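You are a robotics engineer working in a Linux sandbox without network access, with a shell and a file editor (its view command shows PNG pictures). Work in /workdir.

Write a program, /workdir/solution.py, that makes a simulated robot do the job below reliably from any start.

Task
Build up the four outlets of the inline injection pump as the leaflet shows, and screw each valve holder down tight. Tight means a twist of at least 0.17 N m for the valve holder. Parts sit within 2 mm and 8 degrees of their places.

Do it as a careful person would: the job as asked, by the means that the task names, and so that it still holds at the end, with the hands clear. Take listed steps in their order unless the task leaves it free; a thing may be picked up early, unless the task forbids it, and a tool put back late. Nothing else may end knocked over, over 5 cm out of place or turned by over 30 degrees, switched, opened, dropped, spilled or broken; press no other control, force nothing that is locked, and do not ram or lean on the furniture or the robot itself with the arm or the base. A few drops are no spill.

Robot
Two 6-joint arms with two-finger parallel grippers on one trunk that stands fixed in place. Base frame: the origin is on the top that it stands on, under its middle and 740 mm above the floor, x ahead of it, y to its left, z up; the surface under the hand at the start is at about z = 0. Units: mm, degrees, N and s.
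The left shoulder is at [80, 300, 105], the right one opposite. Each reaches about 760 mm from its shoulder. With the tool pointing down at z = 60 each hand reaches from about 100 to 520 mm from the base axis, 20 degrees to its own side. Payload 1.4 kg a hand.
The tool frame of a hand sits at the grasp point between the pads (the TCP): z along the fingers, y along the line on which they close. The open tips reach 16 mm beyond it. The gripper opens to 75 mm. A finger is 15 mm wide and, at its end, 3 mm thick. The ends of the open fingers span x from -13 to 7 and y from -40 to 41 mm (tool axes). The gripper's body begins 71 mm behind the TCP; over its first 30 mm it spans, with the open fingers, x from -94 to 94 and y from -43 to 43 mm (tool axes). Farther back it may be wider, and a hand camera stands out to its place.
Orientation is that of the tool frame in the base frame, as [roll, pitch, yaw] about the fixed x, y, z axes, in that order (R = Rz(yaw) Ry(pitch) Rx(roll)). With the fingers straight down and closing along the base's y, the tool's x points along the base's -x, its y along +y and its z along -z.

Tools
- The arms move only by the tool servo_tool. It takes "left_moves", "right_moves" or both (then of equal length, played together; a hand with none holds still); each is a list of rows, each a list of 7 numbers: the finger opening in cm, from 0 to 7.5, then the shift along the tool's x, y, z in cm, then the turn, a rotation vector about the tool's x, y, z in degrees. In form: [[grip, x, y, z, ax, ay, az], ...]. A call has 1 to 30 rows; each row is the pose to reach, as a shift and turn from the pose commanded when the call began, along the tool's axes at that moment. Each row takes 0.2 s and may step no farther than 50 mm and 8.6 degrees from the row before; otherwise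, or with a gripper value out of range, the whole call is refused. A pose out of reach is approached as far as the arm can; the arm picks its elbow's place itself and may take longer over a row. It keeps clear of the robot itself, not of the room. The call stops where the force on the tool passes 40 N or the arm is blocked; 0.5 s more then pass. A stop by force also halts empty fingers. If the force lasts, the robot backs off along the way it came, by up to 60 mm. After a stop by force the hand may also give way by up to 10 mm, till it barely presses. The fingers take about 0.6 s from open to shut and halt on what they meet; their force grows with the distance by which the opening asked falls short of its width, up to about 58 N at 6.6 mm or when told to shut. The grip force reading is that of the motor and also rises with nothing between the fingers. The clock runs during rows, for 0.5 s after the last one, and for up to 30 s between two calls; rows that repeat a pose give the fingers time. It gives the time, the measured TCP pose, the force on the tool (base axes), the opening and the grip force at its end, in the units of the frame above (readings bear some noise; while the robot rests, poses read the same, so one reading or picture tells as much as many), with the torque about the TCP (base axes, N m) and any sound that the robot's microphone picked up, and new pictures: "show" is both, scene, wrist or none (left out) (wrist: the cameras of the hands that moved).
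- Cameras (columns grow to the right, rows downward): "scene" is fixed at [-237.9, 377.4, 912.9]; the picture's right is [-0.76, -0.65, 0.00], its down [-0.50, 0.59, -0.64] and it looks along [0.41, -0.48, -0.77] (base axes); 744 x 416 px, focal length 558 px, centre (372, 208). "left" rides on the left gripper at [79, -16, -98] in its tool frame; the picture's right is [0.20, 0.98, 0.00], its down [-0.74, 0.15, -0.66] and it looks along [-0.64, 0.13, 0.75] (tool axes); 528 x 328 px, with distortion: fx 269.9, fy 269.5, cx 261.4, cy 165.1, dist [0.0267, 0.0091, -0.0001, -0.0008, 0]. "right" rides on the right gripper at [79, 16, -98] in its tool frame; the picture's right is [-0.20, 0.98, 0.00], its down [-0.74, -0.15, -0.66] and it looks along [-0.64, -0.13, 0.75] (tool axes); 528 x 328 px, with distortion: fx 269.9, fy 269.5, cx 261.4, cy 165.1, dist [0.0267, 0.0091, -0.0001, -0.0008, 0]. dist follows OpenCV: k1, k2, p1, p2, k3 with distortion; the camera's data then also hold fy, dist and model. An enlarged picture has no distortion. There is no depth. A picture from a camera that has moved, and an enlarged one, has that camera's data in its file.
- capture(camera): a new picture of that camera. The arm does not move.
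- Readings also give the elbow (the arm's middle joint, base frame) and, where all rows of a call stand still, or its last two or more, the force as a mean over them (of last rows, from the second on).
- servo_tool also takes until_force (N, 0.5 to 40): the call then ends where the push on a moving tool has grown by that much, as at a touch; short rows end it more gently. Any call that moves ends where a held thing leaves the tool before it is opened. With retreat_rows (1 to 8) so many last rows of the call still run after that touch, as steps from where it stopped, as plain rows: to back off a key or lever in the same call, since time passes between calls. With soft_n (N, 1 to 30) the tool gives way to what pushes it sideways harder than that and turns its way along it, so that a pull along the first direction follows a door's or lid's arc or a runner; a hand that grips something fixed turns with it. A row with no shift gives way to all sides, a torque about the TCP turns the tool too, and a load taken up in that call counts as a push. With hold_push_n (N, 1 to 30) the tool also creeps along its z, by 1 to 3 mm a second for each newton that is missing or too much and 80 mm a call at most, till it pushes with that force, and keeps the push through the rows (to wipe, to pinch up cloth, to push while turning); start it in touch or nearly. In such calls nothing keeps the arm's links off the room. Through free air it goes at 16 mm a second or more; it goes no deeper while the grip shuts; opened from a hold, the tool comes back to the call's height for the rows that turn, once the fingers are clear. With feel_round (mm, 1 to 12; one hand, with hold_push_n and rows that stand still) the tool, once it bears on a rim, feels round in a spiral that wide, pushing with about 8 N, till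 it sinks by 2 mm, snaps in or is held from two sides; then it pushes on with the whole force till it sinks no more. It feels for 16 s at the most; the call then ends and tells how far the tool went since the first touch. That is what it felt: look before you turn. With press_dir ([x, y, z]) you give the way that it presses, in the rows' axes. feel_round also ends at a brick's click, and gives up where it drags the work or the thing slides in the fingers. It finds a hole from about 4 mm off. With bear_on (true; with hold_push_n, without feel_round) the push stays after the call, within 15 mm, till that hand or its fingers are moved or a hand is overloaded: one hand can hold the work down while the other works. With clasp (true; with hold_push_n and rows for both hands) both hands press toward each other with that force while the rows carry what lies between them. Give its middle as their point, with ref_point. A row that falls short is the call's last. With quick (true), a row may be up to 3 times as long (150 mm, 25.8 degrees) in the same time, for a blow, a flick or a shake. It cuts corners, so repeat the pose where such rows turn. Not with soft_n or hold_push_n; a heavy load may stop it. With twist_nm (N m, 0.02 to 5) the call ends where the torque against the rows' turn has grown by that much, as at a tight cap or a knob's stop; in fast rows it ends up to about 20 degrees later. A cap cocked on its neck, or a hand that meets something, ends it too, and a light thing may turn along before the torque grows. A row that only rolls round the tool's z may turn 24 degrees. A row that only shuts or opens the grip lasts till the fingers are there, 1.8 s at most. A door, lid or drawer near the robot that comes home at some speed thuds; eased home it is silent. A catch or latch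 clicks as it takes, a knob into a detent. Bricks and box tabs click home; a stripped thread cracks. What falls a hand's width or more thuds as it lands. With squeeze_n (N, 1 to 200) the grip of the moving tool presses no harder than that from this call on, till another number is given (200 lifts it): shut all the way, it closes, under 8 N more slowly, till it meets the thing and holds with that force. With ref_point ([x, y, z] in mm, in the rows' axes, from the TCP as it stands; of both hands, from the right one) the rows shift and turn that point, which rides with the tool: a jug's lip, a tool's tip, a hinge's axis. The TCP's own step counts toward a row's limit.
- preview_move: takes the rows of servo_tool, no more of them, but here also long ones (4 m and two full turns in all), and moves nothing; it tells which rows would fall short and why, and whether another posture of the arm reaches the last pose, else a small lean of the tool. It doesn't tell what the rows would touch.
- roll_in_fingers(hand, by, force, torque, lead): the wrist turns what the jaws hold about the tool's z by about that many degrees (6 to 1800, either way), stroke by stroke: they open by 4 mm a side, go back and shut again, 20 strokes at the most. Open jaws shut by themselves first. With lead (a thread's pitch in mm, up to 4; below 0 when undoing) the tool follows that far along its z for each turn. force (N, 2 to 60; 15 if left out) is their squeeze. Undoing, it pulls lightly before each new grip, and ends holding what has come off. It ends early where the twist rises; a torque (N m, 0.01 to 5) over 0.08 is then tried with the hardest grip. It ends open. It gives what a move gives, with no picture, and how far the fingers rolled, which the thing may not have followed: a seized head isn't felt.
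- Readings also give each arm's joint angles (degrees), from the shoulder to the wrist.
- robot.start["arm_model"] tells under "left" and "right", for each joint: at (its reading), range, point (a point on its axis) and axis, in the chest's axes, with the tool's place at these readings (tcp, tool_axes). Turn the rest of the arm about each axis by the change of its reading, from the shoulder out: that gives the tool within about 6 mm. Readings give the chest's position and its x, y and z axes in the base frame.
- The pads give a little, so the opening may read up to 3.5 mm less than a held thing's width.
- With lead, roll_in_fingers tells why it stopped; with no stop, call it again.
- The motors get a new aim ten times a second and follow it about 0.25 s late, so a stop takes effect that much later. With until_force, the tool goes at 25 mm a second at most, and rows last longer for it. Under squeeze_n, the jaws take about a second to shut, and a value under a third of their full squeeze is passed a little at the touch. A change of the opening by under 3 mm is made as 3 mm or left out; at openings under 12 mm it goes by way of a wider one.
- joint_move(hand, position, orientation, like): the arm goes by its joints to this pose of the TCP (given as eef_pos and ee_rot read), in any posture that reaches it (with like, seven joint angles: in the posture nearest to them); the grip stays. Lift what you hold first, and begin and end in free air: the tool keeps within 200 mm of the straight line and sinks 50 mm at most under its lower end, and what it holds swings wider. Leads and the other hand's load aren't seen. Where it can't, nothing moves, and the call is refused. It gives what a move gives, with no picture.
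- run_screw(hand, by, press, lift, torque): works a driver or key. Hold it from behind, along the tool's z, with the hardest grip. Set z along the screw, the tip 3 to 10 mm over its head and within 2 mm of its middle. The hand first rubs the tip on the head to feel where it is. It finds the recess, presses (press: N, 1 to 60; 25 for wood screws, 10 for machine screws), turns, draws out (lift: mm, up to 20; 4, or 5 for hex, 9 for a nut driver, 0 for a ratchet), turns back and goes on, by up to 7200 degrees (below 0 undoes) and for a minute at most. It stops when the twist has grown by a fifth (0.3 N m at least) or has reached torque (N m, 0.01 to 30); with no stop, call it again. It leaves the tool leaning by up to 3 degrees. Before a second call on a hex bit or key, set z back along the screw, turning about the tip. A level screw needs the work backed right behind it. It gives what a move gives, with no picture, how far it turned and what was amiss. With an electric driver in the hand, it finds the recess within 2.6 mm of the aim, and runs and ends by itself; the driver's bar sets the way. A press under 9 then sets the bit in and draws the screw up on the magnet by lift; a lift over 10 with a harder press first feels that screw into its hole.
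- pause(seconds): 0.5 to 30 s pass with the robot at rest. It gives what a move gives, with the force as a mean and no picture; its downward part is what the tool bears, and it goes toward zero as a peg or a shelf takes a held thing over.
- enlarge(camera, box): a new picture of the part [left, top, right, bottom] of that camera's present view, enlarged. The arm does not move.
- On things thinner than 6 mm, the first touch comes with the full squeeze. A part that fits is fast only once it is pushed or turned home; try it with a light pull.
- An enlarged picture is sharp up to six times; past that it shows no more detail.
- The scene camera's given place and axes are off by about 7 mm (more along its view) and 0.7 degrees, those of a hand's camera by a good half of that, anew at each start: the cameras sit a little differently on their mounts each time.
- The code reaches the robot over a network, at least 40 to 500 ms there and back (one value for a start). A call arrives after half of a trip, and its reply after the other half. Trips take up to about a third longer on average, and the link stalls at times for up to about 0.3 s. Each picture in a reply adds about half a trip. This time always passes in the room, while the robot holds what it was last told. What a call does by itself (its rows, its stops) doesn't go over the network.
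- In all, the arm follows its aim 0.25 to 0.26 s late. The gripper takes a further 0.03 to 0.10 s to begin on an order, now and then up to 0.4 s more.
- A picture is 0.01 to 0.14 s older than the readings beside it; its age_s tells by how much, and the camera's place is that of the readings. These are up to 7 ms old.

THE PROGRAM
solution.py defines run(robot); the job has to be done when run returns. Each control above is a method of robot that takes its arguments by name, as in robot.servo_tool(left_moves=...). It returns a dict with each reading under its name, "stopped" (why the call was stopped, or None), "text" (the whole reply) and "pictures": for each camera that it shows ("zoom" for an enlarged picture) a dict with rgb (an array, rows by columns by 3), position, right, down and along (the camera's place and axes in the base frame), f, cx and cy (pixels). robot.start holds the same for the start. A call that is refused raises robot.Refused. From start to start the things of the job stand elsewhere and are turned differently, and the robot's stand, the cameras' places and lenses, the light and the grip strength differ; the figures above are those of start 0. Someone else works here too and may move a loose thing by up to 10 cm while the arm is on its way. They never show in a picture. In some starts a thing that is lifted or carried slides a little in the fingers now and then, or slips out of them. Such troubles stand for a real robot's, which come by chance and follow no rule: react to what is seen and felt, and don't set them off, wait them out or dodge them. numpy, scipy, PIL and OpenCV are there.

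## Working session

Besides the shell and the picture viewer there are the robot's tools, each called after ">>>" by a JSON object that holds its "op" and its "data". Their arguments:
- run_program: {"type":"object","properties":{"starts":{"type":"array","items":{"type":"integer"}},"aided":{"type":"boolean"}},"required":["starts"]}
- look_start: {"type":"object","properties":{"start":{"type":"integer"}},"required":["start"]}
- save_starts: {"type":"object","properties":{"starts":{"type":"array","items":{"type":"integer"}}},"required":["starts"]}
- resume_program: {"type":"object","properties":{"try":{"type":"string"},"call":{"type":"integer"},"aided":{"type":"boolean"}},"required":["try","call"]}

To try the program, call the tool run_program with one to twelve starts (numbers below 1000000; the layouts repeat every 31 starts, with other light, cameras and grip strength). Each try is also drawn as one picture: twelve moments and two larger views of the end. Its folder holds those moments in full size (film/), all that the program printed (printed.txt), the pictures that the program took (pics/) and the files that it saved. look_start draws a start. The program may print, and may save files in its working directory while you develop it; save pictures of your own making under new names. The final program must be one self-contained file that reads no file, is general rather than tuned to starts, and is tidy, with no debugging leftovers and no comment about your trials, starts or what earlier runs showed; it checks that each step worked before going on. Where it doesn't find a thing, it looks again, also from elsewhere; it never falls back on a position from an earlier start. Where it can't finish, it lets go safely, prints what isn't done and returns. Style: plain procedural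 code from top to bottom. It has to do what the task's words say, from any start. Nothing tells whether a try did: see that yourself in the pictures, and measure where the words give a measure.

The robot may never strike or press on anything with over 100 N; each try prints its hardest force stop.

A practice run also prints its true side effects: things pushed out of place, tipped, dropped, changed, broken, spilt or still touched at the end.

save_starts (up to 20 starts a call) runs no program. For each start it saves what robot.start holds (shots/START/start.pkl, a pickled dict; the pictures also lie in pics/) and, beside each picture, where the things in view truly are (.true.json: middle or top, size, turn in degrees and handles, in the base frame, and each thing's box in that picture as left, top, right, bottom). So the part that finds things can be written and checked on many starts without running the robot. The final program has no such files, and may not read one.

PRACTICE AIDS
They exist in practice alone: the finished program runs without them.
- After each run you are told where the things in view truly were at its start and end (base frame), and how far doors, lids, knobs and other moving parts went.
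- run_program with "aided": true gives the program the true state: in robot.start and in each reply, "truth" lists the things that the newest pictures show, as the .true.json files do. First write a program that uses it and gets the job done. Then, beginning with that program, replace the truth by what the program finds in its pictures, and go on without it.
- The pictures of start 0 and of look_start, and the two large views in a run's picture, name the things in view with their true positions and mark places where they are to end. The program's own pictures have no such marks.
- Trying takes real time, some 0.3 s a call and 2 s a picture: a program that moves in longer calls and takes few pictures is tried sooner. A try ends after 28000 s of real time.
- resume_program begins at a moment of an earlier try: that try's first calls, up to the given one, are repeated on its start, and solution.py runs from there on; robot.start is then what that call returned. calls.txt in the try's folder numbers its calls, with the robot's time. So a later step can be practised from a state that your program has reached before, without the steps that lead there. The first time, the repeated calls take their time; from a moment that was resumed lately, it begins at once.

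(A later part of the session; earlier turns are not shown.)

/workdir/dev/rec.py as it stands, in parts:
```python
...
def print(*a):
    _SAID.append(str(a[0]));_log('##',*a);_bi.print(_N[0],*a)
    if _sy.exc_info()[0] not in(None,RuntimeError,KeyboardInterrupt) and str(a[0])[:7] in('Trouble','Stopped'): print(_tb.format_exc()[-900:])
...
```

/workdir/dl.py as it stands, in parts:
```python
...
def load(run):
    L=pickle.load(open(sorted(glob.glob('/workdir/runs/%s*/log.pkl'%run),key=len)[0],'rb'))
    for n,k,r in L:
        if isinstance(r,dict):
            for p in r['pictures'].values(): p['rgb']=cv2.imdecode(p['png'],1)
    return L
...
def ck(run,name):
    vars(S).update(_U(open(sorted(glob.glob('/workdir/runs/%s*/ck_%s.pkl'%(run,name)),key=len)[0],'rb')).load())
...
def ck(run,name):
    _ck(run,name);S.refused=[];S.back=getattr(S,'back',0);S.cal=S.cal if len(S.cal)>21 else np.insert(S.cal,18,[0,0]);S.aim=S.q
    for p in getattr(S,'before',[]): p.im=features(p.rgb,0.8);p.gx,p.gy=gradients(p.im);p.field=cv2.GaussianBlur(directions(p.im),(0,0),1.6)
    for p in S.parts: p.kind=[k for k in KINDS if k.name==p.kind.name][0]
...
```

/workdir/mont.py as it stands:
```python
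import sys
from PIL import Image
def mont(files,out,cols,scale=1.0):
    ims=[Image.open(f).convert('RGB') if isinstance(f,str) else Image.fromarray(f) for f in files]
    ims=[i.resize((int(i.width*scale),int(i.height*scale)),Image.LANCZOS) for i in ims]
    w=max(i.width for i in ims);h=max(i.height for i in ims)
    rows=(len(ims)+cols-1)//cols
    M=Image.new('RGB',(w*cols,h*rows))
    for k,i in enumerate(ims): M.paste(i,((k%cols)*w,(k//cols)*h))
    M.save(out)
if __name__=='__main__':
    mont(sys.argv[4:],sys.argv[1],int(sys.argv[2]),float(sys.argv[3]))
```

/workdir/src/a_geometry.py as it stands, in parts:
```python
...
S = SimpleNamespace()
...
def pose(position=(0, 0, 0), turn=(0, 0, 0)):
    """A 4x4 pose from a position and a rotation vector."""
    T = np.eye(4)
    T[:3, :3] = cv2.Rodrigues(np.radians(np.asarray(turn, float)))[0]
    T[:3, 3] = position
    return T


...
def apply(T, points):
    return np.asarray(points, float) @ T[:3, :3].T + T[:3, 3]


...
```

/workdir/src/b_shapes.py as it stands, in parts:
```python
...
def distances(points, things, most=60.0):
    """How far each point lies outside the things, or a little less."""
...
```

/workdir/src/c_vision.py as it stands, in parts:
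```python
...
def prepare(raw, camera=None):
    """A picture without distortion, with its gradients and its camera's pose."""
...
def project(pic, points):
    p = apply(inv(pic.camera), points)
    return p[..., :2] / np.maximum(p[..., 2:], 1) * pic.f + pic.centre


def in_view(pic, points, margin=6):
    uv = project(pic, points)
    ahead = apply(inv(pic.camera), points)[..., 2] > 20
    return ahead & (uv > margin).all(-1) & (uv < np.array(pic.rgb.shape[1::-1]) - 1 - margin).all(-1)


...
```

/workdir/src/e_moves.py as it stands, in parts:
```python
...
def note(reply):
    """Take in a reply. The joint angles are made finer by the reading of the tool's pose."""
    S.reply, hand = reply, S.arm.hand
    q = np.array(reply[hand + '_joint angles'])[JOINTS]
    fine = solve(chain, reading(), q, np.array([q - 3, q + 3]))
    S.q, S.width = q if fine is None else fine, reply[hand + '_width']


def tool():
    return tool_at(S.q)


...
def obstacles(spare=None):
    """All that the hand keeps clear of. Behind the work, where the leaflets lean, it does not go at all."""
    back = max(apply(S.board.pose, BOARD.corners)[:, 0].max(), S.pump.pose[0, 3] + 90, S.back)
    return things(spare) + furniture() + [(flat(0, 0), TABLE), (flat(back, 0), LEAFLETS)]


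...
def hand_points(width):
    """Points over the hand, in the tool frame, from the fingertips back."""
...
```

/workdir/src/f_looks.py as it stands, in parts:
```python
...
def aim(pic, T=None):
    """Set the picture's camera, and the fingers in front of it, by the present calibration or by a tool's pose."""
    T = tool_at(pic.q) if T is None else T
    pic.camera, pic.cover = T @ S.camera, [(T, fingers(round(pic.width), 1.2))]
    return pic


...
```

```bash
cd /workdir && cat src/j_search.py src/m_main.py; cat mk.sh rs.sh dev/rec.py
```

```text
# ---------------------------------------------------------------- searching for parts

ANY_LEAN = (20, 40, 60, 75, 100, 120, 140, 160)


def lowest(k, T):
    return apply(T, k.form.corners)[:, 2].min()


def resting(k, lean, heading):
    """The pose of a part that leans so, with its middle over the origin and its lowest point at height 0."""
    T = flat(0, 0, 0, heading) @ pose(turn=(0, lean, 0)) @ pose((0, 0, -k.height / 2))
    return shifted(T, -lowest(k, T))


def floor_under(points):
    """The height of the top that lies under each point."""
    heights = np.zeros(len(points))
    for anchor in (S.pump, S.board):
        p = apply(inv(anchor.pose), points)
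        for planes in anchor.form.solids:
            walls, top = planes[np.abs(planes[:, 2]) < 0.1], planes[planes[:, 2].argmax()]
            inside = (p @ walls[:, :3].T + walls[:, 3]).max(1) < 0
            heights = np.maximum(heights, inside * (anchor.pose[2, 3] - top[3]))
    return heights


@functools.cache
def view_from(n, angle):
    """What shows of the n-th kind of part to an eye in its x-z plane, at an angle to its axis."""
    form = KINDS[n].form
    eye = form.middle + apply(pose(turn=(0, angle, 0)), (0, 0, 190))
    points, ways = outline(form.edges, 1.0, eye)
    shown = ~hidden(points, eye, [(np.eye(4), form)])
    return points[shown], ways[shown]


def matches(pic, part, point):
    """Poses near the point at which the part's outline matches the picture, with their scores: for each top there
    and each lean, the best few."""
    k, cell, found = part.kind, 0.8, []
    n, size = [other is k for other in KINDS].index(True), int(k.form.radius * 1.5 / cell)
    shifts, eye = grid((0, 0), (22, 22), cell, 0), pic.camera[:3, 3]
    floor = floor_under((point + shifts).reshape(-1, 3)).reshape(shifts.shape[:2])
    for z, lean in itertools.product(np.unique(floor), k.rests + ANY_LEAN[:4 if k.reversible else 8]):
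        poses = [pose((*point[:2], z)) @ resting(k, lean, heading)
                 for heading in range(0, 360, 360 if lean % 180 == 0 else 10 if 30 < lean < 150 else 30)]
        middle, scores = middle_of(k, poses[0]), []
        field = edge_field([pic], grid(middle, np.full(2, (len(floor) // 2 + size) * cell), cell, middle[2]), cell)
        for T in poses:
            x, y, up = apply(inv(T), eye) - k.form.middle
            points, ways = view_from(n, round(np.degrees(np.arctan2(np.hypot(x, y), up)) / 5) * 5)
            a, b = (apply(T @ flat(0, 0, 0, np.degrees(np.arctan2(y, x))), p) - eye for p in (points, points + 0.1 * ways))
            a, b = (eye + p * (middle[2] - eye[2]) / p[:, 2:] for p in (a, b))
            scores.append(match(field, (a - middle) / cell, b - a, size) / len(a))
        scores = np.array(scores) * cv2.dilate((floor == z).astype('u1'), np.ones((17, 17))) * (floor <= z)
        for _ in range(6 if lean in k.rests else 1):
            m, i, j = np.unravel_index(scores.argmax(), scores.shape)
            found.append((scores[m, i, j], pose(shifts[i, j]) @ poses[m]))
            scores[:, norm(shifts - shifts[i, j], axis=2) < 5] = 0
    return found


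def likeness(im, k, sheen=0.45):
    """From 0 to 1 for each pixel: how much it has the colour of that kind of part, which may shine so much brighter."""
    off = im - S.beige - k.colour
    off[..., 0] /= np.where(off[..., 0] > 0, sheen, 0.45)
    return np.exp(-0.5 * ((off / (1, 0.17, 0.09)) ** 2).sum(-1)).astype('f4')


def core(k, T):
    """Points inside a part at pose T."""
    return apply(T, k.form.middle + np.vstack([(k.form.corners - k.form.middle) * (0.8, 0.8, s) for s in (0.85, 0.4)]))


def plausible(pics, part, T):
    """From 0 to 1: whether there is room for the part at pose T, and a picture shows its colour, or glare, there."""
    points, best = core(part.kind, T), 0
    holes = [bore(i)[:2, 3] for i in range(4)] + [apply(S.board.pose, (KINDS[0].home[0], v, 0))[:2] for v in COLUMNS]
    in_hole = norm(holes - middle_of(part.kind, T)[:2], axis=1).min() < 2.5
    if not in_hole and np.mean(distances(points, things(part)[1:] + [(flat(0, 0), TABLE)]) < -1) > 0.15:
        return 0.0
    for pic in pics:
        seen = colours(pic, points[shows(pic, points, things(part)) > 0])
        glare = seen[:, 0] > S.beige[0] + 0.2
        best = max(best, np.maximum(likeness(seen, part.kind, 0.8), 0.3 * glare).sum() / (len(seen) + 5))
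    return min(1.0, best / 0.35)


def lined_up(pics, part, T):
    """Copies of the pictures with their cameras turned, as far as they are in doubt, so that they show the part at
    pose T. Also the level shift of the part that would do the same on the whole."""
    middle, copies, shifts = middle_of(part.kind, T), [], []
    doubts = np.minimum([pic.doubt + distances(middle[None], things()[:2], 200)[0] / 100 for pic in pics], 2.6)
    for pic, doubt in zip(pics, doubts):
        motion = align(pic, [(T, part.kind.form)], things(part), doubt)
        copies.append(SimpleNamespace(**{**vars(pic), 'camera': inv(motion) @ pic.camera}))
        shifts.append(apply(motion, middle) - middle)
    return copies, pose(np.average(shifts, 0, doubts ** -2) * (1, 1, 0))


def judge(pics, part, T):
    """How well the part at pose T matches the pictures, each of which may be a little off, in outline and colour."""
    singly = [refit([pic], part, T, (1, 1, 1, 0.3, 0.3, 2), (1.2, 0.8, 0.6, 0.4)) for pic in pics]
    edges = sum(found.score * found.count for found in singly) / (sum(found.count for found in singly) + 20)
    return edges * plausible(pics, part, T)


def propped(part, T):
    """Whether the part at pose T has something to rest on at both sides of its middle."""
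    form = part.kind.form
    skin = apply(T, form.middle + np.vstack([(form.corners - form.middle) * (1, 1, s) for s in (1, 0.6, 0.2)]))
    touching = skin[distances(skin, things(part) + [(flat(0, 0), TABLE)]) < 1.3] - middle_of(part.kind, T)
    along = touching[:, :2] @ unit(T[:2, 2])
    return (along < 0).any() and (along > 0).any()


def fit_loose(pics, part, T):
    """Fit a part from pose T on. If it does not rest on a flat top there, its lean is free and it counts for less."""
    k, leaning = part.kind, min(abs(lean_of(T) - rest) for rest in part.kind.rests) > 1
    sigma = (3, 3, 3, 10, 10, 10) if leaning else (3, 3, 0.3, 0.2, 0.2, 10)
    pics, shift = lined_up(pics, part, T)
    starts = [T @ flat(0, 0, 0, spin) for spin in ((0, 15, 30, 45) if k.form is HOLDER else (0,))]
    found = max((refit(pics, part, shifted(P, lowest(k, T) - lowest(k, P)), sigma, (2.5, 2, 1.5, 1.5, 1, 1, 0.7))
                 for P in starts), key=lambda found: found.score)
    found.score = judge(pics, part, found.pose) - leaning * (0.06 if propped(part, shift @ found.pose) else 0.15)
    found.pose = shift @ found.pose
    return found


def identify(pics, part, point):
    """The best fit of the part to near pictures of the place about the point."""
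    k = part.kind
    starts = [bore(i, z) for i in range(4) if kind_due(i) is k for z in k.gates + (k.seat,)]
    starts += [S.board.pose @ flat(k.home[0], v, k.home[1]) for v in COLUMNS if k.home]
    starts = [T for T in starts if norm(T[:2, 3] - point[:2]) < 22]
    for pic in pics:
        poses = [T for _, T in ranked((-score * plausible([pic], part, T), T) for score, T in matches(pic, part, point))]
        starts += poses[:4] + [T for T in poses[4:] if min(abs(lean_of(T) - rest) for rest in k.rests) < 1][:2]
    return max((fit_loose(pics, part, T) for T in starts), key=lambda found: found.score)


def kind_due(i):
    """The kind of part that goes into bore i next."""
    return (KINDS + [None])[sum(p.bore == i for p in S.parts)]


def examine(point):
    """Look closely, from two sides, whether a missing part is near the point. If so, note it and give it."""
    views = views_of(point + grid((0, 0), (12, 12), 12, 4).reshape(-1, 3), 2, (165, 200, 260), things() + furniture(), 2.6)
    if not views:
        return None
    pics = [view[1] for view in register(views, point)]
    part, found = max(((part, identify(pics, part, point)) for part in {p.kind.name: p for p in missing()}.values()),
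                      key=lambda entry: entry[1].score)
    if found.score < 0.38:
        return None
    k = part.kind
    put(part, found.pose)
    for i in range(4):
        x, y, z = (inv(bore(i, k.seat)) @ found.pose)[:3, 3]
        if kind_due(i) is k and np.hypot(x, y) < 3 and -5 < z < (13 if k.form is WASHER else k.play):
            seat(part, i)
            part.place = flat(BORES[i], 0, k.seat + z * (k.form is HOLDER), yaw_of(inv(bore(i)) @ found.pose))
    return part


def missing():
    return [p for p in S.parts if not p.anchor and p is not S.held]


def silhouettes(pic, parts):
    """A mask of the picture, a little wider than the parts (pose, shape) that stand out from their tops."""
    mask = np.zeros(pic.rgb.shape[:2], 'u1')
    for T, form in parts:
        corners = apply(T, form.middle + 1.15 * (form.corners - form.middle))
        if in_view(pic, corners[0], -60) and corners[:, 2].max() > floor_under(T[None, :3, 3])[0]:
            cv2.fillConvexPoly(mask, cv2.convexHull(project(pic, corners).astype('i4')), 1)
    return mask


def likelihood(pics, k, places):
    """For each place, how much the pictures show something new there that has the colour of that kind of part."""
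    total, count = 0, 0.2
    for pic in pics:
        new = likeness(pic.im, k) * pic.changed * (1 - silhouettes(pic, things()[2:]))
        weight = shows(pic, places, things() + furniture())
        total += weight * sample(cv2.GaussianBlur(new, (0, 0), 5), project(pic, places).reshape(2, -1, 2)).ravel()
        count += weight
    return total / count


def search(pics, searched=()):
    """Examine the likeliest places for the missing parts, apart from those that pictures already searched show well."""
    cells = CELLS[(norm(CELLS - foot_of(S.arm), axis=2) < 560) & (CELLS[..., 0] > -40)]
    cells = cells[distances(cells + (0, 0, 4), furniture()) > 10]
    cells[:, 2] = floor_under(cells)
    for k in KINDS:
        places, in_vain = np.vstack([cells + (0, 0, z) for z in (min(k.height, 8), min(k.height + 8, 26))]), 0
        open_to_doubt = np.ones(len(places))
        for pic in searched if any(p.kind is k and p.place is not None for p in missing()) else ():
            open_to_doubt *= (1 - shows(pic, places, things() + furniture())) ** 3
        while in_vain < 5 and any(p.kind is k for p in missing()):
            for point in S.in_vain:
                open_to_doubt[norm(places[:, :2] - point[:2], axis=1) < 20] = 0
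            heat = likelihood(pics, k, places) * open_to_doubt
            if heat.max() < 0.05:
                break
            point = places[heat.argmax()]
            if not examine(point):
                S.in_vain.append(point)
                in_vain += 1


def look_again():
    """New pictures from the postures of the survey. Marked in them is what has changed, and where parts stood then."""
    pics = []
    for before in S.before:
        way = route(before.q)
        if way:
            follow(way, 75, show='wrist')
            pics += register([pictures()], before.camera[:3, 3])[0]
            pics[-1].changed = changes(pics[-1], before) | silhouettes(pics[-1], S.at_first)
    return pics


def take_stock(point):
    """After a trouble at the point: see whether the loose parts are in their places, and find those that are not."""
    pics = look_again()
    for part in [p for p in S.parts if p.anchor and p.bore is None]:
        T = pose_of(part)
        clear = [pic for pic in pics if shows(pic, apply(T, [(0, 0, part.kind.height)]), things(part))[0] > 0.3]
        if clear and max(judge([pic], part, T) for pic in lined_up(clear, part, T)[0]) < 0.35:
            part.anchor = None
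            examine(middle_of(part.kind, T))
    search(pics)
    for centre in (point, *apply(S.pump.pose, [(0, 90, 0), (0, -90, 0)]), S.board.pose[:3, 3]):
        if missing():
            area = grid(centre, (140, 140), 20, 0).reshape(-1, 3)
            views = views_of(area + np.outer(floor_under(area) + 5, (0, 0, 1)), 3, (220, 300), things()[:2] + furniture())
            search([view[0] for view in register(views, centre)], pics)


# ---------------------------------------------------------------- the job

def take_one(k, i):
    """Take the nearest part of a kind that can be gripped for bore i, or else one that can be gripped at all."""
    S.fix, free = np.eye(4), [p for p in S.parts if p.kind is k and p.anchor and p.bore is None]
    need(free, f'no {k.name} is to be found')
    free.sort(key=lambda p: (p.tries // 2, norm(pose_of(p)[:3, 3] - foot_of(S.arm))))
    for direct, part in itertools.product((True, False), free):
        grip = grip_for_bore(part, i) if direct else grip_to_set_aside(part)
        if grip:
            return take(part, *grip)
    S.barred, S.refused = [], []
    lose(part, 'lies where the fingers cannot get at it')


def advance():
    """Do the next piece of the job: all four of a kind before the next kind, the far bore first. False when done."""
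    for p in S.parts:
        if p.bore is not None and not p.done:
            (screw if p.kind.form is HOLDER else confirm)(p)
            return True
    stage, _, i = min((sum(p.bore == i for p in S.parts), -norm(bore(i)[:2, 3] - S.board.pose[:2, 3]), i)
                      for i in range(4))
    if stage == len(KINDS):
        return False
    k = KINDS[stage]
    if not S.held:
        for spring in [p for p in S.parts if p.bore == i and p.kind.form is SPRING]:
            confirm(spring)
        take_one(k, i)
    cost, yaw = into_bore(k, S.hold, i, obstacles())
    if cost < np.inf and S.held.kind is k and S.held.misses < 2:
        fit_part(i, yaw)
    else:
        tries = S.held.tries
        set_aside()
        need(tries < 6, f'a {k.name} is hard to get into bore {i + 1}')
    return True


def recover(point):
    """After a trouble at the point: draw the hand out and up, and see anew where things are."""
    if not S.held and S.opening < 40:
        let_go(S.width + 8)
    rise(max(15, floor_under(point[None])[0] + (55 if S.held else 30) - fingertips()[2]))
    if S.moved:
        anchor, S.moved = S.moved, None
        find_again(anchor)
    if S.last_seen is not None and missing():
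        place, S.last_seen = S.last_seen, None
        examine(place)
    if not S.held and (missing() or S.knocked):
        S.knocked = False
        take_stock(point)


def build():
    """Work on till the job is done or too much has gone wrong."""
    trouble_at, troubles = None, 0
    for _ in range(160):
        try:
            if trouble_at is not None:
                recover(trouble_at)
                trouble_at = None
            if not advance():
                return
        except Exception as trouble:
            print(f'Trouble: {trouble}.')
            trouble_at, troubles = fingertips(), troubles + 1
            need(troubles < 20, 'too much has gone wrong')


def withdraw():
    """Set down what is held, and take the hand clear of the work."""
    if S.held:
        set_aside()
    travel(pose(foot_of(S.arm) + (210, 0, 215)) @ FLIP, 75)


def run(robot):
    begin(robot)
    for steps in ((survey, build), (withdraw,)):
        try:
            for step in steps:
                step()
        except Exception as trouble:
            print(f'Stopped: {trouble}.')
    for i in range(4):
        lacking = [k.name for k in KINDS[sum(p.bore == i for p in S.parts):]]
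        if lacking:
            print(f'Not done: outlet {i + 1} lacks its {", ".join(lacking)}.')
        elif not all(p.done for p in S.parts if p.bore == i):
            print(f'Not done: the valve holder of outlet {i + 1} is not tight.')
#!/bin/bash
# mk.sh [extra files]  -> solution.py with the practice wrapper
cd /workdir; cat src/[a-y]_*.py "$@" dev/rec.py > solution.py; python3 -m py_compile solution.py && wc -l solution.py
#!/bin/bash
# rs.sh run call [extra python]  -> solution.py that resumes from that checkpoint
cd /workdir; printf "\n\n_RESUME=('$1',$2)\n$3\n" > /tmp/res.py; ./mk.sh /tmp/res.py

# ======== practice-only recording wrapper
import sys as _sy, pickle as _pk, time as _tm, traceback as _tb, os as _os, builtins as _bi, glob as _gl
np.set_printoptions(suppress=True,linewidth=200)
_LOG=[];_N=[0];_OUT=[None];_HOOK=globals().get('_HOOK',[]);_RESUME=globals().get('_RESUME')
_T0=[_tm.time()];_SAID=[];_LIMIT=globals().get('_LIMIT',3600);_TROUBLES=globals().get('_TROUBLES',5)
def _log(*a):
    if _OUT[0] is None: _OUT[0]=open('detail.txt','w')
    _bi.print('%4d'%_N[0],*a,file=_OUT[0],flush=True)
def print(*a):
    _SAID.append(str(a[0]));_log('##',*a);_bi.print(_N[0],*a)
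    if _sy.exc_info()[0] not in(None,RuntimeError,KeyboardInterrupt) and str(a[0])[:7] in('Trouble','Stopped'): print(_tb.format_exc()[-900:])
def _pack(r):
    d=dict(r);d['pictures']={c:{**{k:v for k,v in p.items() if k!='rgb'},'png':cv2.imencode('.png',np.asarray(p['rgb']),[16,1])[1]} for c,p in r.get('pictures',{}).items()};return d
class _Rec:
    def __init__(s,r): s.r=r;s.start=r.start;s.Refused=r.Refused;_LOG.extend([('skip',{},'')]*_N[0]);_LOG.append(('start',{},_pack(r.start)))
    def __getattr__(s,n):
        f=getattr(s.r,n)
        def g(**k):
            for h in _HOOK: k=h(n,k) or k
            if _tm.time()-_T0[0]>_LIMIT or sum(l.startswith('Trouble') for l in _SAID)>_TROUBLES: raise KeyboardInterrupt('dev limit')
            try: r=f(**k)
            except s.Refused as e: _log('REFUSED',n,e);raise
            _LOG.append((n,k,_pack(r)));_N[0]+=1
            if r.get('stopped'): _log('   [stopped: %s]'%r['stopped'])
            if n=='servo_tool' and any(w in r['text'] for w in('thud','crack','click')): _log('   [sound]',[l for l in r['text'].split(chr(10)) if any(w in l for w in('thud','crack','click'))])
            return r
        return g
def _ps(T): return '(%.1f %.1f %.1f lean %.0f head %.0f)'%(*T[:3,3],lean_of(T),np.degrees(np.arctan2(T[1,2],T[0,2])) if lean_of(T)>2 else yaw_of(T))
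_ST=[]
def _trace(name,before=None,after=None):
    f=globals()[name]
    def g(*a,**k):
        if before: before(*a,**k)
        _ST.append(name);t=_tm.process_time()
        try: r=f(*a,**k)
        finally: _ST.pop()
        if after: after(r,_tm.process_time()-t,*a,**k)
        return r
    globals()[name]=g
def _tilt(h): return round(np.degrees(np.arctan2(h[0,2],-h[2,2])))
def _traces():
    _trace('advance',lambda:_save('%d'%_N[0]))
    _trace('recover',lambda p:(setattr(S,'_at',p),_save('%d'%_N[0]),delattr(S,'_at'),_log('RECOVER',p.round())))
    _trace('survey',None,lambda r,t:_log('survey',S.cal.round(1),_ps(S.pump.pose),_ps(S.board.pose),'cpu %.0f'%t))
    for n in('grip_for_bore','grip_to_set_aside'): _trace(n,None,lambda r,t,p,i='-':_log('PLAN',p.kind.name,'bore',i,_ps(pose_of(p)),r and('tilt',_tilt(r[1]),'yaw',round(yaw_of(r[0])),r[2]),'cpu %.1f'%t))
    _trace('washer_height',None,lambda r,t,*a:_log('    washer height',r))
    _trace('measure');_trace('locate',None,lambda r,t,pics,a,w=0:(not r.good or w or norm(r.x[:3])>2) and 'register' not in _ST and ('measure' not in _ST or w<4 and r.count>150) and 'locate_nearer' not in _ST and _log('     locate',a.name,w,r.x.round(1),round(r.score,2),r.count))
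    _trace('refit',None,lambda r,t,pics,p,*a:_ST and _ST[-1] in('watch','sits') and _log('   ',_ST[-1],r.x.round(1),round(r.score,2),r.count,*(('err',untwist(inv(S._goal())@tool()).round(1)) if _ST[-1]=='watch' else())))
    _trace('watch');_trace('register');_trace('locate_nearer')
    _trace('take',lambda p,turn,hold,w:setattr(S,'_goal',lambda:pose_of(p)@turn@hold),lambda r,t,p,turn,hold,w:_log('  taken',untwist(hold@inv(S.hold)).round(1),S.width))
    _trace('fit',None,lambda r,t,*a:_ST and _ST[-1]=='check_hold' and a[4][0]<1 and setattr(S,'_h',(r.x.round(1),round(r.score,2))))
    _trace('check_hold',lambda p:setattr(S,'_old',S.hold),lambda r,t,p:S._old is not S.hold and _log('    HOLD CHANGED',untwist(S._old@inv(S.hold)).round(1),*S._h))
    _trace('foot_in_bore',None,lambda r,t,i:_log('    foot',r.round(1),'held',*S._h,S.reply[S.arm.hand+'_force'],S.width))
    _trace('sits',None,lambda r,t,p:_log('  SITS' if r else '  NOT SITTING',p.kind.name,p.bore,'clock',S.reply['clock']))
    _trace('stir',lambda *a,**k:_log('    stir'))
    _trace('tap',lambda *a:print('tap'))
    _trace('set_aside',lambda:print('set aside',S.held.kind.name,_tilt(S.hold)))
    _trace('turn_holder',None,lambda r,t,i,h,z,a,**k:_log('    turn',round(a),np.round(r,1),'Mz',twist_felt(),S.reply[S.arm.hand+'_force'],S.width))
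    _trace('watch_holder',None,lambda r,t,*a,**k:_log('   holder',np.round(r,1)))
    _trace('screw',None,lambda r,t,p:_log('  TIGHT',p.bore,S.reply['clock']))
    _trace('identify',None,lambda r,t,pics,p,c:_log('    identify',p.kind.name,_ps(r.pose),round(r.score,2),'cpu %.1f'%t))
    _trace('examine',lambda c:(setattr(S,'_pt',c),_save('e%d'%_N[0]),_log('  examine',c.round())),lambda r,t,c:(_log if 'survey' in _ST else print)('examined',c.round(),r and (r.kind.name,_ps(pose_of(r)),r.bore)))
    _trace('search',None,lambda r,t,pics,*a:_log('  searched',len(pics),'cpu %.1f'%t,'missing',[p.kind.name for p in missing()]))
    _trace('look_again',None,lambda r,t:_log('  looked again',len(r),'of',len(S.before)))
_run=run
def run(robot):
    t=_T0[0]=_tm.time();_traces()
    try:
        if _RESUME:
            _N[0]=_RESUME[1];_restore(_Rec(robot),*_RESUME)
            if '_resumed' in globals(): _resumed()
            else:
                if hasattr(S,'_at'):
                    try: recover(vars(S).pop('_at'))
                    except RuntimeError as e: print('Trouble',e)
                build();withdraw()
        else: _run(_Rec(robot))
    except KeyboardInterrupt: print('dev limit')
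    except BaseException: print(_tb.format_exc()[-900:])
    print('clock',S.reply['clock'],'pics',sum(len(r['pictures']) for _,_,r in _LOG if isinstance(r,dict)),'real s',round(_tm.time()-t),'cpu',round(_tm.process_time()))
    _pk.dump(_LOG,open('log.pkl','wb'))
_NAMES=('PUMP','BOARD','BARREL','VALVE','WASHER','SPRING','HOLDER')
class _P(_pk.Pickler):
    def persistent_id(s,o):
        if o is getattr(S,'robot',None): return 'robot'
        if isinstance(o,SimpleNamespace):
            for n in _NAMES:
                if o is globals()[n]: return n
            for i,k in enumerate(KINDS):
                if o is k: return 'K%d'%i
class _U(_pk.Unpickler):
    def persistent_load(s,n): return None if n=='robot' else KINDS[int(n[1])] if n[0]=='K' else globals()[n]
def _save(name):
    slim=[SimpleNamespace(**{k:v for k,v in vars(p).items() if k not in('im','gx','gy','field')}) for p in getattr(S,'before',[])]
    _P(open('ck_%s.pkl'%name,'wb')).dump({**vars(S),'before':slim,'reply':None,'_goal':None,'_n':_N[0]});_log('ck')
def _restore(robot,run,name):
    d=_U(open(sorted(_gl.glob('/workdir/runs/%s*/ck_%s.pkl'%(run,name)),key=len)[0],'rb')).load();vars(S).update({'in_vain':[],'refused':[],'at_first':[],'back':0,'last_seen':None,'knocked':False,**d});S.cal=S.cal if len(S.cal)>21 else np.insert(S.cal,18,[0,0]);S.robot=robot;note(robot.start);S.aim=d.get('aim',S.q)
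    for p in S.parts: p.tries=getattr(p,'tries',0);p.done=getattr(p,'done',p.bore is not None)
    for p in S.before+[S.lens]: p.im=features(p.rgb,0.8);p.gx,p.gy=gradients(p.im);p.field=cv2.GaussianBlur(directions(p.im),(0,0),1.6);p.doubt=2.6
    if not hasattr(S,'clutter'):
        for p in S.before: aim(p)
        map_clutter(S.taken&~S.bare)
```

```bash
cd /workdir && ls runs | tail -12 && cat dl.py && cat py.sh && d=$(ls -d runs/044*11*|head -1); echo $d; ls $d | head; awk '$1>=985 && $1<=1075' $d/detail.txt | cut -c1-200
```

```text
040_start11
041_start0
042_start11
043_start0
044_start0
044_start1
044_start11
044_start14
044_start5
044_start6
044_start7
044_start8
import pickle,glob,time,sys
exec(''.join(open(f).read() for f in sorted(glob.glob('/workdir/src/[a-y]_*.py'))))
from mont import mont
np.set_printoptions(linewidth=200,suppress=True)
def load(run):
    L=pickle.load(open(sorted(glob.glob('/workdir/runs/%s*/log.pkl'%run),key=len)[0],'rb'))
    for n,k,r in L:
        if isinstance(r,dict):
            for p in r['pictures'].values(): p['rgb']=cv2.imdecode(p['png'],1)
    return L
def draw(pic,things,others=[],s=2,im=None,col=(255,0,255)):
    if im is None: im=cv2.resize(pic.rgb,None,fx=s,fy=s,interpolation=cv2.INTER_CUBIC)
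    p,w=seen_edges(pic,things,others)
    for u in (project(pic,p)+.5)*s-.5: cv2.circle(im,(int(u[0]*16),int(u[1]*16)),12,col,-1,cv2.LINE_AA,4)
    return im
def sheet(L,calls,out='/tmp/m1.png',cols=3,scale=1):
    ims=[]
    for c in calls:
        for p in L[c][2]['pictures'].values():
            im=p['rgb'].copy();cv2.putText(im,str(c),(4,14),0,.5,(255,0,255),2);ims.append(im)
    mont(ims,out,cols,scale)
def track(L,show=None):
    begin(SimpleNamespace(start=L[0][2]));C=reading();out=[]
    for i,(n,k,r) in enumerate(L):
        if n!='servo_tool' or isinstance(r,str) or 'right_moves' not in k: continue
        q0=S.q;note(r);rows=np.array(k['right_moves']);path=[C@twist(x[1:]*(10,10,10,1,1,1)) for x in rows];C=path[-1]
        if r['stopped']: C=reading()
        qs=[];q=q0
        for P in path:
            z=solve(chain,P,q,S.arm.limits+[[-20],[20]]);q=q if z is None else z;qs.append(q)
        out.append((i,q0,np.array(qs),S.q))
        if show and i in show: print(i,len(rows),r['clock'],reading()[:3,3],'e',(reading()[:3,3]-C[:3,3]).round(1),'dq',(S.q-qs[-1]).round(2),'last',(qs[-1]-qs[max(-len(qs),-6)]).round(2),r['right_force'],r['right_width'],r['right_grip_force'],(r['stopped'] or '')[:40])
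    return out
class _U(pickle.Unpickler):
    def persistent_load(s,n): return None if n=='robot' else KINDS[int(n[1])] if n[0]=='K' else globals()[n]
def ck(run,name):
    vars(S).update(_U(open(sorted(glob.glob('/workdir/runs/%s*/ck_%s.pkl'%(run,name)),key=len)[0],'rb')).load())
def pics_at(L,c):
    "hand pictures of call c (a move with show) and of the enlargements that follow"
    k=c
    while 'right_eef_pos' not in L[k][2]: k-=1
    note(L[k][2]);out=[]
    for j in range(c,len(L)):
        if j>c and L[j][0] not in('enlarge','capture'): break
        for n,p in L[j][2]['pictures'].items():
            if n=='right' or n=='zoom' and L[j][1]['camera']=='right': out.append(hand_picture(p,S.q,S.width))
    return out
_ck=ck
def ck(run,name):
    _ck(run,name);S.refused=[];S.back=getattr(S,'back',0);S.cal=S.cal if len(S.cal)>21 else np.insert(S.cal,18,[0,0]);S.aim=S.q
    for p in getattr(S,'before',[]): p.im=features(p.rgb,0.8);p.gx,p.gy=gradients(p.im);p.field=cv2.GaussianBlur(directions(p.im),(0,0),1.6)
    for p in S.parts: p.kind=[k for k in KINDS if k.name==p.kind.name][0]
_ck2=ck
def ck(run,name):
    _ck2(run,name)
    if not hasattr(S,'clutter'): map_clutter(S.taken&~S.bare)
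def first_ck(run): return str(min(int(f.split('ck_')[1][:-4]) for f in glob.glob('/workdir/runs/%s/ck_[0-9]*.pkl'%run)))
#!/bin/bash
cd /workdir; PYTHONPATH=$PYTHONPATH:/workdir python3 "$@"
runs/044_start11
calls.txt
ck_1034.pkl
ck_1035.pkl
ck_1051.pkl
ck_1094.pkl
ck_1155.pkl
ck_1220.pkl
ck_1259.pkl
ck_1321.pkl
ck_140.pkl
 986     turn 120 [-6.6 58.7] Mz 0.04 [0.4, 1.3, 2.1] 21.6
 990    [stopped: stopped in row 4 (right hand): the torque grew by the amount asked; the commanded pose is now the measured one]
 990     turn 121 [ -6.7 159.4] Mz -0.04 [-2.9, 1.2, 0.5] 21.6
 991     turn 5 [ -6.7 157.6] Mz 0.3 [-2.2, 0.2, 4.6] 21.6
 992     turn 5 [ -6.7 154.4] Mz 0.43 [0.3, -1.8, 3.4] 21.8
 994   TIGHT 2 1764.1
 994 ck
 998     sits [-0.5 -0.   0.4  0.1 -0.2 -0. ] 0.76 196
 998   SITS valve spring 1 clock 1772.5
1001 PLAN valve holder bore 1 (137.6 -325.6 0.8 lean 0 head 30) None cpu 3.2
1013 PLAN valve holder bore 1 (138.7 -219.0 -0.0 lean 0 head -4) None cpu 3.1
1020 PLAN valve holder bore - (137.6 -325.6 0.8 lean 0 head 30) ('tilt', -25, 'yaw', -90, 12) cpu 7.5
1024     watch [-0.4  0.4  0.5  0.   0.2  0.5] 0.68 302 err [ 13.4   0.5 -27.2  -0.2   0.2   0.3]
1029     watch [-0.2  0.  -0.2 -0.2  0.   0.4] 0.73 300 err [-0.   0.3  0.2 -0.2 -0.1  0.1]
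1031     watch [-0.3 -0.1 -0.5 -0.1  0.3 -0.9] 0.72 226 err [-0.1  0.5  0.  -0.4  0.1  0.3]
1032   taken [-0.1 -0.6 -0.4 -0.6 -0.  -0.4] 10.4
1032 ## set aside valve holder -25
1034    [stopped: stopped in row 18 (right hand): the force on the tool passed its limit at 40 N (the readings are from after the stop); the commanded pose is now the measured one]
1034 ## Trouble: the arm has been stopped on its way.
1034 ck
1034 RECOVER [ 341. -310.   66.]
1035 ck
1035 ## set aside valve holder -25
1042 ck
1042   examine [ 340. -310.   24.]
1051     identify valve holder (340.0 -309.7 -0.3 lean 0 head 47) 0.76 cpu 3.0
1051 ## examined [ 340. -310.   24.] ('valve holder', '(340.0 -309.7 -0.3 lean 0 head 47)', None)
1051 ck
1056     sits [-0.5 -0.   0.6  0.1 -0.2 -0. ] 0.72 196
1056   SITS valve spring 1 clock 1870.0
1062 PLAN valve holder bore 1 (138.7 -219.0 -0.0 lean 0 head -4) None cpu 2.4
1063 PLAN valve holder bore 1 (340.0 -309.7 -0.3 lean 0 head 47) ('tilt', 12, 'yaw', 0, 22) cpu 2.0
1067     watch [-0.2 -0.2  1.1 -0.2  0.2 -1.3] 0.79 464 err [-11.2  -0.  -47.6  -0.1  -0.1   0.1]
1072     watch [ 0.2 -0.2  0.5  0.  -0.1  0.1] 0.81 468 err [ 0.3 -0.5  0.4 -0.1  0.1  0. ]
1074     watch [ 0.1 -0.  -0.  -0.   0.1  0.4] 0.78 364 err [ 0.5  0.3  0.8 -0.2  0.3  0.1]
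1075   taken [ 0.5 -0.2  0.9 -0.2 -0.2  0.5] 21.6
```

```bash
cd /workdir && cat > /tmp/a.py <<'E'
from dl import *
L=load('044_start11')
for c in range(1030,1043):
    n,k,r=L[c]
    print(c,n,{a:(b if a!='right_moves' else len(b)) for a,b in k.items()})
    if 'right_eef_pos' in r: print('    ',r['clock'],r['right_eef_pos'],r['right_ee_rot'],r['right_force'],r['right_moment'],r['right_width'],r['right_joint angles'],r['right_elbow'])
print(L[1034][2]['text'])
print(np.array(L[1034][1]['right_moves']).round(1))
print(L[1033][2]['text'])
print(np.array(L[0][2]['arm_model']['right']['range']))
E
./py.sh /tmp/a.py
```

```text
1030 servo_tool {'right_moves': 3, 'squeeze_n': 35, 'show': 'wrist'}
     1809.0 [146.5, -328.5, 57.6] [-179.5, -26.1, 118.1] [-0.3, 0.5, -0.6] [-0.01, -0.03, 0.04] 10.4 [-42.1, -5.3, 0.0, 135.7, 74.4, 81.9, 18.0] [57.0, -297.1, 367.8]
1031 enlarge {'camera': 'right', 'box': [162.46071674723026, 66.59162843710993, 365.53763982415336, 192.74547459095606]}
1032 servo_tool {'right_moves': 2}
     1811.2 [148.0, -330.0, 71.8] [-179.7, -25.6, 118.0] [0.0, -1.4, 0.4] [0.02, 0.02, 0.03] 10.4 [-42.3, -6.9, 0.0, 133.3, 78.0, 81.9, 17.9] [51.0, -292.0, 366.9]
1033 preview_move {'right_moves': 10}
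1034 servo_tool {'right_moves': 18}
     1816.3 [345.5, -316.6, 83.6] [-179.9, -25.9, 103.0] [0.2, 0.1, 1.5] [-0.16, -0.05, -0.04] 10.4 [-22.1, 20.5, 0.0, 98.7, 76.5, 69.1, 52.0] [164.1, -341.8, 352.1]
1035 servo_tool {'right_moves': 2}
     1817.4 [346.5, -316.7, 96.2] [179.9, -25.9, 103.1] [-0.6, -0.7, 0.4] [0.02, -0.02, 0.01] 10.4 [-22.0, 20.0, 0.0, 96.5, 79.1, 69.1, 52.0] [162.1, -341.0, 353.3]
1036 preview_move {'right_moves': 13}
1037 servo_tool {'right_moves': 30}
     1825.8 [339.4, -306.1, 68.4] [178.6, -24.5, -106.2] [0.6, 0.1, -0.8] [0.0, -0.02, -0.01] 10.4 [17.2, 19.7, 0.0, 102.7, 72.9, 109.4, -53.7] [164.0, -268.0, 354.0]
1038 servo_tool {'right_moves': 6, 'show': 'wrist'}
     1828.0 [339.2, -307.0, 67.7] [178.8, -24.5, -106.2] [1.7, 1.6, -1.6] [-0.01, 0.01, 0.03] 10.4 [17.2, 19.6, 0.0, 103.1, 72.5, 109.6, -53.7] [164.0, -268.0, 354.0]
1039 enlarge {'camera': 'right', 'box': [147.9924401973895, 57.18409189610534, 377.55765758869387, 199.79278754827928]}
1040 servo_tool {'right_moves': 11}
     1832.2 [338.9, -308.0, 54.1] [178.7, -24.6, -106.3] [-0.8, 1.1, 1.2] [-0.03, 0.0, -0.01] 10.4 [17.0, 20.6, 0.0, 105.0, 69.6, 109.6, -53.8] [168.1, -267.0, 351.8]
1041 servo_tool {'right_moves': 3, 'squeeze_n': 200}
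     1833.5 [338.7, -308.5, 54.2] [178.7, -24.7, -106.2] [-0.6, 0.0, -0.3] [0.0, 0.03, -0.02] 20.4 [17.0, 20.5, 0.0, 105.1, 69.6, 109.7, -53.9] [168.1, -267.0, 351.8]
1042 servo_tool {'right_moves': 8}
     1835.8 [338.6, -307.7, 110.5] [178.7, -24.7, -106.0] [1.2, -0.4, -1.2] [0.03, -0.03, 0.02] 20.4 [17.2, 17.1, 0.0, 96.4, 81.7, 109.7, -53.9] [153.1, -271.1, 357.2]
clock: 1816.3
left_eef_pos: [235.1, 547.6, 230.7]
left_ee_rot: [-179.5, 16.1, -124.5]
left_force: [0.1, -0.3, -0.6]
left_moment: [-0.02, -0.04, -0.02]
left_width: 75.0
left_grip_force: 0.2
left_joint angles: [-55.0, 6.6, 0.0, 72.2, 85.1, 89.6, 0.4]
left_elbow: [89.1, 341.1, 366.9]
right_eef_pos: [345.5, -316.6, 83.6]
right_ee_rot: [-179.9, -25.9, 103.0]
right_force: [0.2, 0.1, 1.5]
right_moment: [-0.16, -0.05, -0.04]
right_width: 10.4
right_grip_force: 27.3
right_joint angles: [-22.1, 20.5, 0.0, 98.7, 76.5, 69.1, 52.0]
right_elbow: [164.1, -341.8, 352.1]
right joints allow a turn about the tool's z of: [60.0, -180.0]
chest position: [-0.1, -0.1, 105.1]
chest axes: [[1.0, 0.0, 0.0], [0.0, 1.0, 0.0], [0.0, 0.0, 1.0]]
stops so far: 1, the hardest at 40 N
stopped in row 18 (right hand): the force on the tool passed its limit at 40 N (the readings are from after the stop); the commanded pose is now the measured one
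[[  0.5   0.2   0.2  -1.5  -1.8  -6.8  -1.2]
 [  0.5   0.9   0.2  -2.9  -3.4 -13.2  -2.5]
 [  0.5   1.7   0.2  -4.1  -5.2 -19.5  -3.7]
 [  0.5   2.8   0.1  -5.2  -7.1 -25.9  -5. ]
 [  0.5   2.8   0.1  -5.2  -7.1 -25.9  -5. ]
 [  0.5   2.1   1.8  -6.6  -8.3 -22.8  -3.1]
 [  0.5   1.4   3.8  -7.8  -9.3 -19.7  -1.1]
 [  0.5   0.5   5.8  -8.8  -9.9 -16.5   1. ]
 [  0.5  -0.5   8.1  -9.5 -10.2 -13.3   3.3]
 [  0.5  -1.6  10.4  -9.9 -10.3 -10.    5.7]
 [  0.5  -2.6  12.9  -9.9 -10.   -6.8   8.1]
 [  0.5  -3.7  15.4  -9.7  -9.4  -3.7  10.7]
 [  0.5  -4.7  18.   -9.   -8.5  -0.6  13.4]
 [  0.5  -4.7  18.   -9.   -8.5  -0.6  13.4]
 [  0.5  -5.7  18.1  -7.2  -7.9  -0.3  13.4]
 [  0.5  -6.6  18.1  -5.4  -7.3   0.1  13.4]
 [  0.5  -7.3  18.   -3.6  -6.7   0.5  13.4]
 [  0.5  -7.3  18.   -3.6  -6.7   0.5  13.4]]
every row is in reach
[[-148.  173.]
 [ -88.  118.]
 [   0.    0.]
 [   2.  175.]
 [ -88.   88.]
 [   2.  178.]
 [-118.  118.]]
```

```bash
cd /workdir && cat > /tmp/a.py <<'E'
from dl import *
L=load('044_start11')
ck('044_start11','1034')
note(L[1034][2])
T=tool();print(T.round(2))
print(S.pump.pose.round(1),S.board.pose.round(1),S.back)
p=apply(T,hand_points(10.4))
for P,f in obstacles():
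    d=distances(p,[(P,f)])
    if d.min()<40: print([n for n,v in globals().items() if v is f and n.isupper()],d.min().round(1),hand_points(10.4)[d.argmin()],p[d.argmin()].round())
print(apply(inv(S.pump.pose),apply(T,[(-95,0,-68),(-95,43,-68),(-95,-43,-68),(8,0,-68),(79,16,-98)])).round())
print(apply(T,[(-95,0,-68),(-95,43,-68),(-95,-43,-68),(8,0,-68),(79,16,-98)]).round())
for c in range(0,1100):
    if L[c][2]['pictures'].get('scene') is not None: print(c)
E
./py.sh /tmp/a.py; ls runs/044_start11/film; ls shots/11/pics 2>/dev/null; cat shots/11/pics/*scene.true.json | head -c 3000
```

```text
[[  -0.24    0.96   -0.1   342.36]
 [   0.88    0.26    0.4  -316.66]
 [   0.42    0.01   -0.91   82.14]
 [   0.      0.      0.      1.  ]]
[[  -0.     1.     0.   225.5]
 [  -1.    -0.     0.  -188.5]
 [   0.     0.     1.   125.6]
 [   0.     0.     0.     1. ]] [[ -0.2   1.    0.  301. ]
 [ -1.   -0.2   0.   81.1]
 [  0.    0.    1.    0.3]
 [  0.    0.    0.    1. ]] 170.13912820499937
[[238. 148. -21.]
 [226. 190. -20.]
 [249. 107. -22.]
 [148. 123.  22.]
 [ 94. 123.  79.]]
[[ 372. -427.  105.]
 [ 414. -416.  105.]
 [ 331. -439.  104.]
 [ 347. -337.  147.]
 [ 348. -283.  204.]]
0
00_0s.png
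01_70s.png
02_136s.png
03_228s.png
04_362s.png
05_572s.png
06_879s.png
07_1084s.png
08_1334s.png
09_1642s.png
10_2030s.png
11_2422s.png
000_left.json
000_left.png
000_left.true.json
000_right.json
000_right.png
000_right.true.json
000_scene.json
000_scene.png
000_scene.true.json
{"time_s": 0.0, "things": [{"name": "pump barrel", "centre": [243.0, 167.0, 36.0], "size": [22.0, 22.0, 47.0], "yaw": -98.0, "tilt": 0, "foot_top_z": [12.0, 59.0], "box": [258, 337, 273, 352]}, {"name": "delivery valve", "centre": [235.0, 112.0, 23.0], "size": [22.0, 22.0, 22.0], "yaw": -98.0, "tilt": 0, "foot_top_z": [12.0, 34.0], "box": [289, 325, 302, 339]}, {"name": "copper washer", "centre": [227.0, 60.0, 21.0], "size": [22.0, 21.0, 2.0], "yaw": -98.0, "tilt": 0, "foot_top_z": [20.0, 22.0], "box": [312, 305, 325, 317]}, {"name": "valve spring", "centre": [220.0, 11.0, 22.0], "size": [12.0, 12.0, 19.0], "yaw": -98.0, "tilt": 0, "foot_top_z": [12.0, 31.0], "box": [337, 288, 344, 298]}, {"name": "pump barrel", "centre": [288.0, 161.0, 36.0], "size": [22.0, 22.0, 47.0], "yaw": -98.0, "tilt": 0, "foot_top_z": [12.0, 59.0], "box": [242, 318, 256, 333]}, {"name": "delivery valve", "centre": [279.0, 105.0, 23.0], "size": [22.0, 22.0, 22.0], "yaw": -98.0, "tilt": 0, "foot_top_z": [12.0, 34.0], "box": [273, 308, 286, 321]}, {"name": "copper washer", "centre": [272.0, 54.0, 21.0], "size": [22.0, 21.0, 2.0], "yaw": -98.0, "tilt": 0, "foot_top_z": [20.0, 22.0], "box": [296, 289, 308, 300]}, {"name": "valve spring", "centre": [265.0, 4.0, 22.0], "size": [12.0, 12.0, 19.0], "yaw": -98.0, "tilt": 0, "foot_top_z": [12.0, 31.0], "box": [320, 272, 327, 282]}, {"name": "pump barrel", "centre": [332.0, 154.0, 36.0], "size": [22.0, 22.0, 47.0], "yaw": -98.0, "tilt": 0, "foot_top_z": [12.0, 59.0], "box": [226, 300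, 240, 315]}, {"name": "delivery valve", "centre": [324.0, 99.0, 23.0], "size": [22.0, 22.0, 22.0], "yaw": -98.0, "tilt": 0, "foot_top_z": [12.0, 34.0], "box": [257, 291, 270, 304]}, {"name": "copper washer", "centre": [316.0, 47.0, 21.0], "size": [22.0, 21.0, 2.0], "yaw": -98.0, "tilt": 0, "foot_top_z": [20.0, 22.0], "box": [280, 273, 292, 284]}, {"name": "valve spring", "centre": [309.0, -2.0, 22.0], "size": [12.0, 12.0, 19.0], "yaw": -98.0, "tilt": 0, "foot_top_z": [12.0, 31.0], "box": [304, 257, 311, 267]}, {"name": "pump barrel", "centre": [377.0, 148.0, 36.0], "size": [22.0, 22.0, 47.0], "yaw": -98.0, "tilt": 0, "foot_top_z": [12.0, 59.0], "box": [210, 284, 225, 298]}, {"name": "delivery valve", "centre": [368.0, 92.0, 23.0], "size": [22.0, 22.0, 22.0], "yaw": -98.0, "tilt": 0, "foot_top_z": [12.0, 34.0], "box": [242, 275, 255, 288]}, {"name": "copper washer", "centre": [361.0, 41.0, 21.0], "size": [22.0, 21.0, 2.0], "yaw": -98.0, "tilt": 0, "foot_top_z": [20.0, 22.0], "box": [265, 258, 277, 268]}, {"name": "valve spring", "centre": [354.0, -9.0, 22.0], "size": [12.0, 12.0, 19.0], "yaw": -98.0, "tilt": 0, "foot_top_z": [12.0, 31.0], "box": [288, 242, 296, 252]}]}
```

```bash
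cd /workdir && cat > /tmp/a.py <<'E'
from dl import *
L=load('044_start11')
ck('044_start11','1034')
note(L[1034][2])
T=tool()
ims=[]
pts=apply(T,hand_points(10.4))
best=sorted(S.before,key=lambda p:-in_view(aim(p),np.array([[380,-400,0],[380,-430,100],[420,-400,0],[340,-460,0.]])).sum())[:3]
for p in best:
    im=cv2.resize(p.rgb,None,fx=1.5,fy=1.5)
    for u in project(p,pts): cv2.circle(im,(int(u[0]*1.5),int(u[1]*1.5)),1,(255,0,255),-1)
    ims.append(im)
sc=prepare(L[0][2]['pictures']['scene'])
im=cv2.resize(sc.rgb,None,fx=1.5,fy=1.5)
for u in project(sc,pts): cv2.circle(im,(int(u[0]*1.5),int(u[1]*1.5)),1,(255,0,255),-1)
ims.append(im[:492,300:1092])
mont(ims,'/tmp/m1.png',2,1)
E
./py.sh /tmp/a.py
```

```text
(no output)
```

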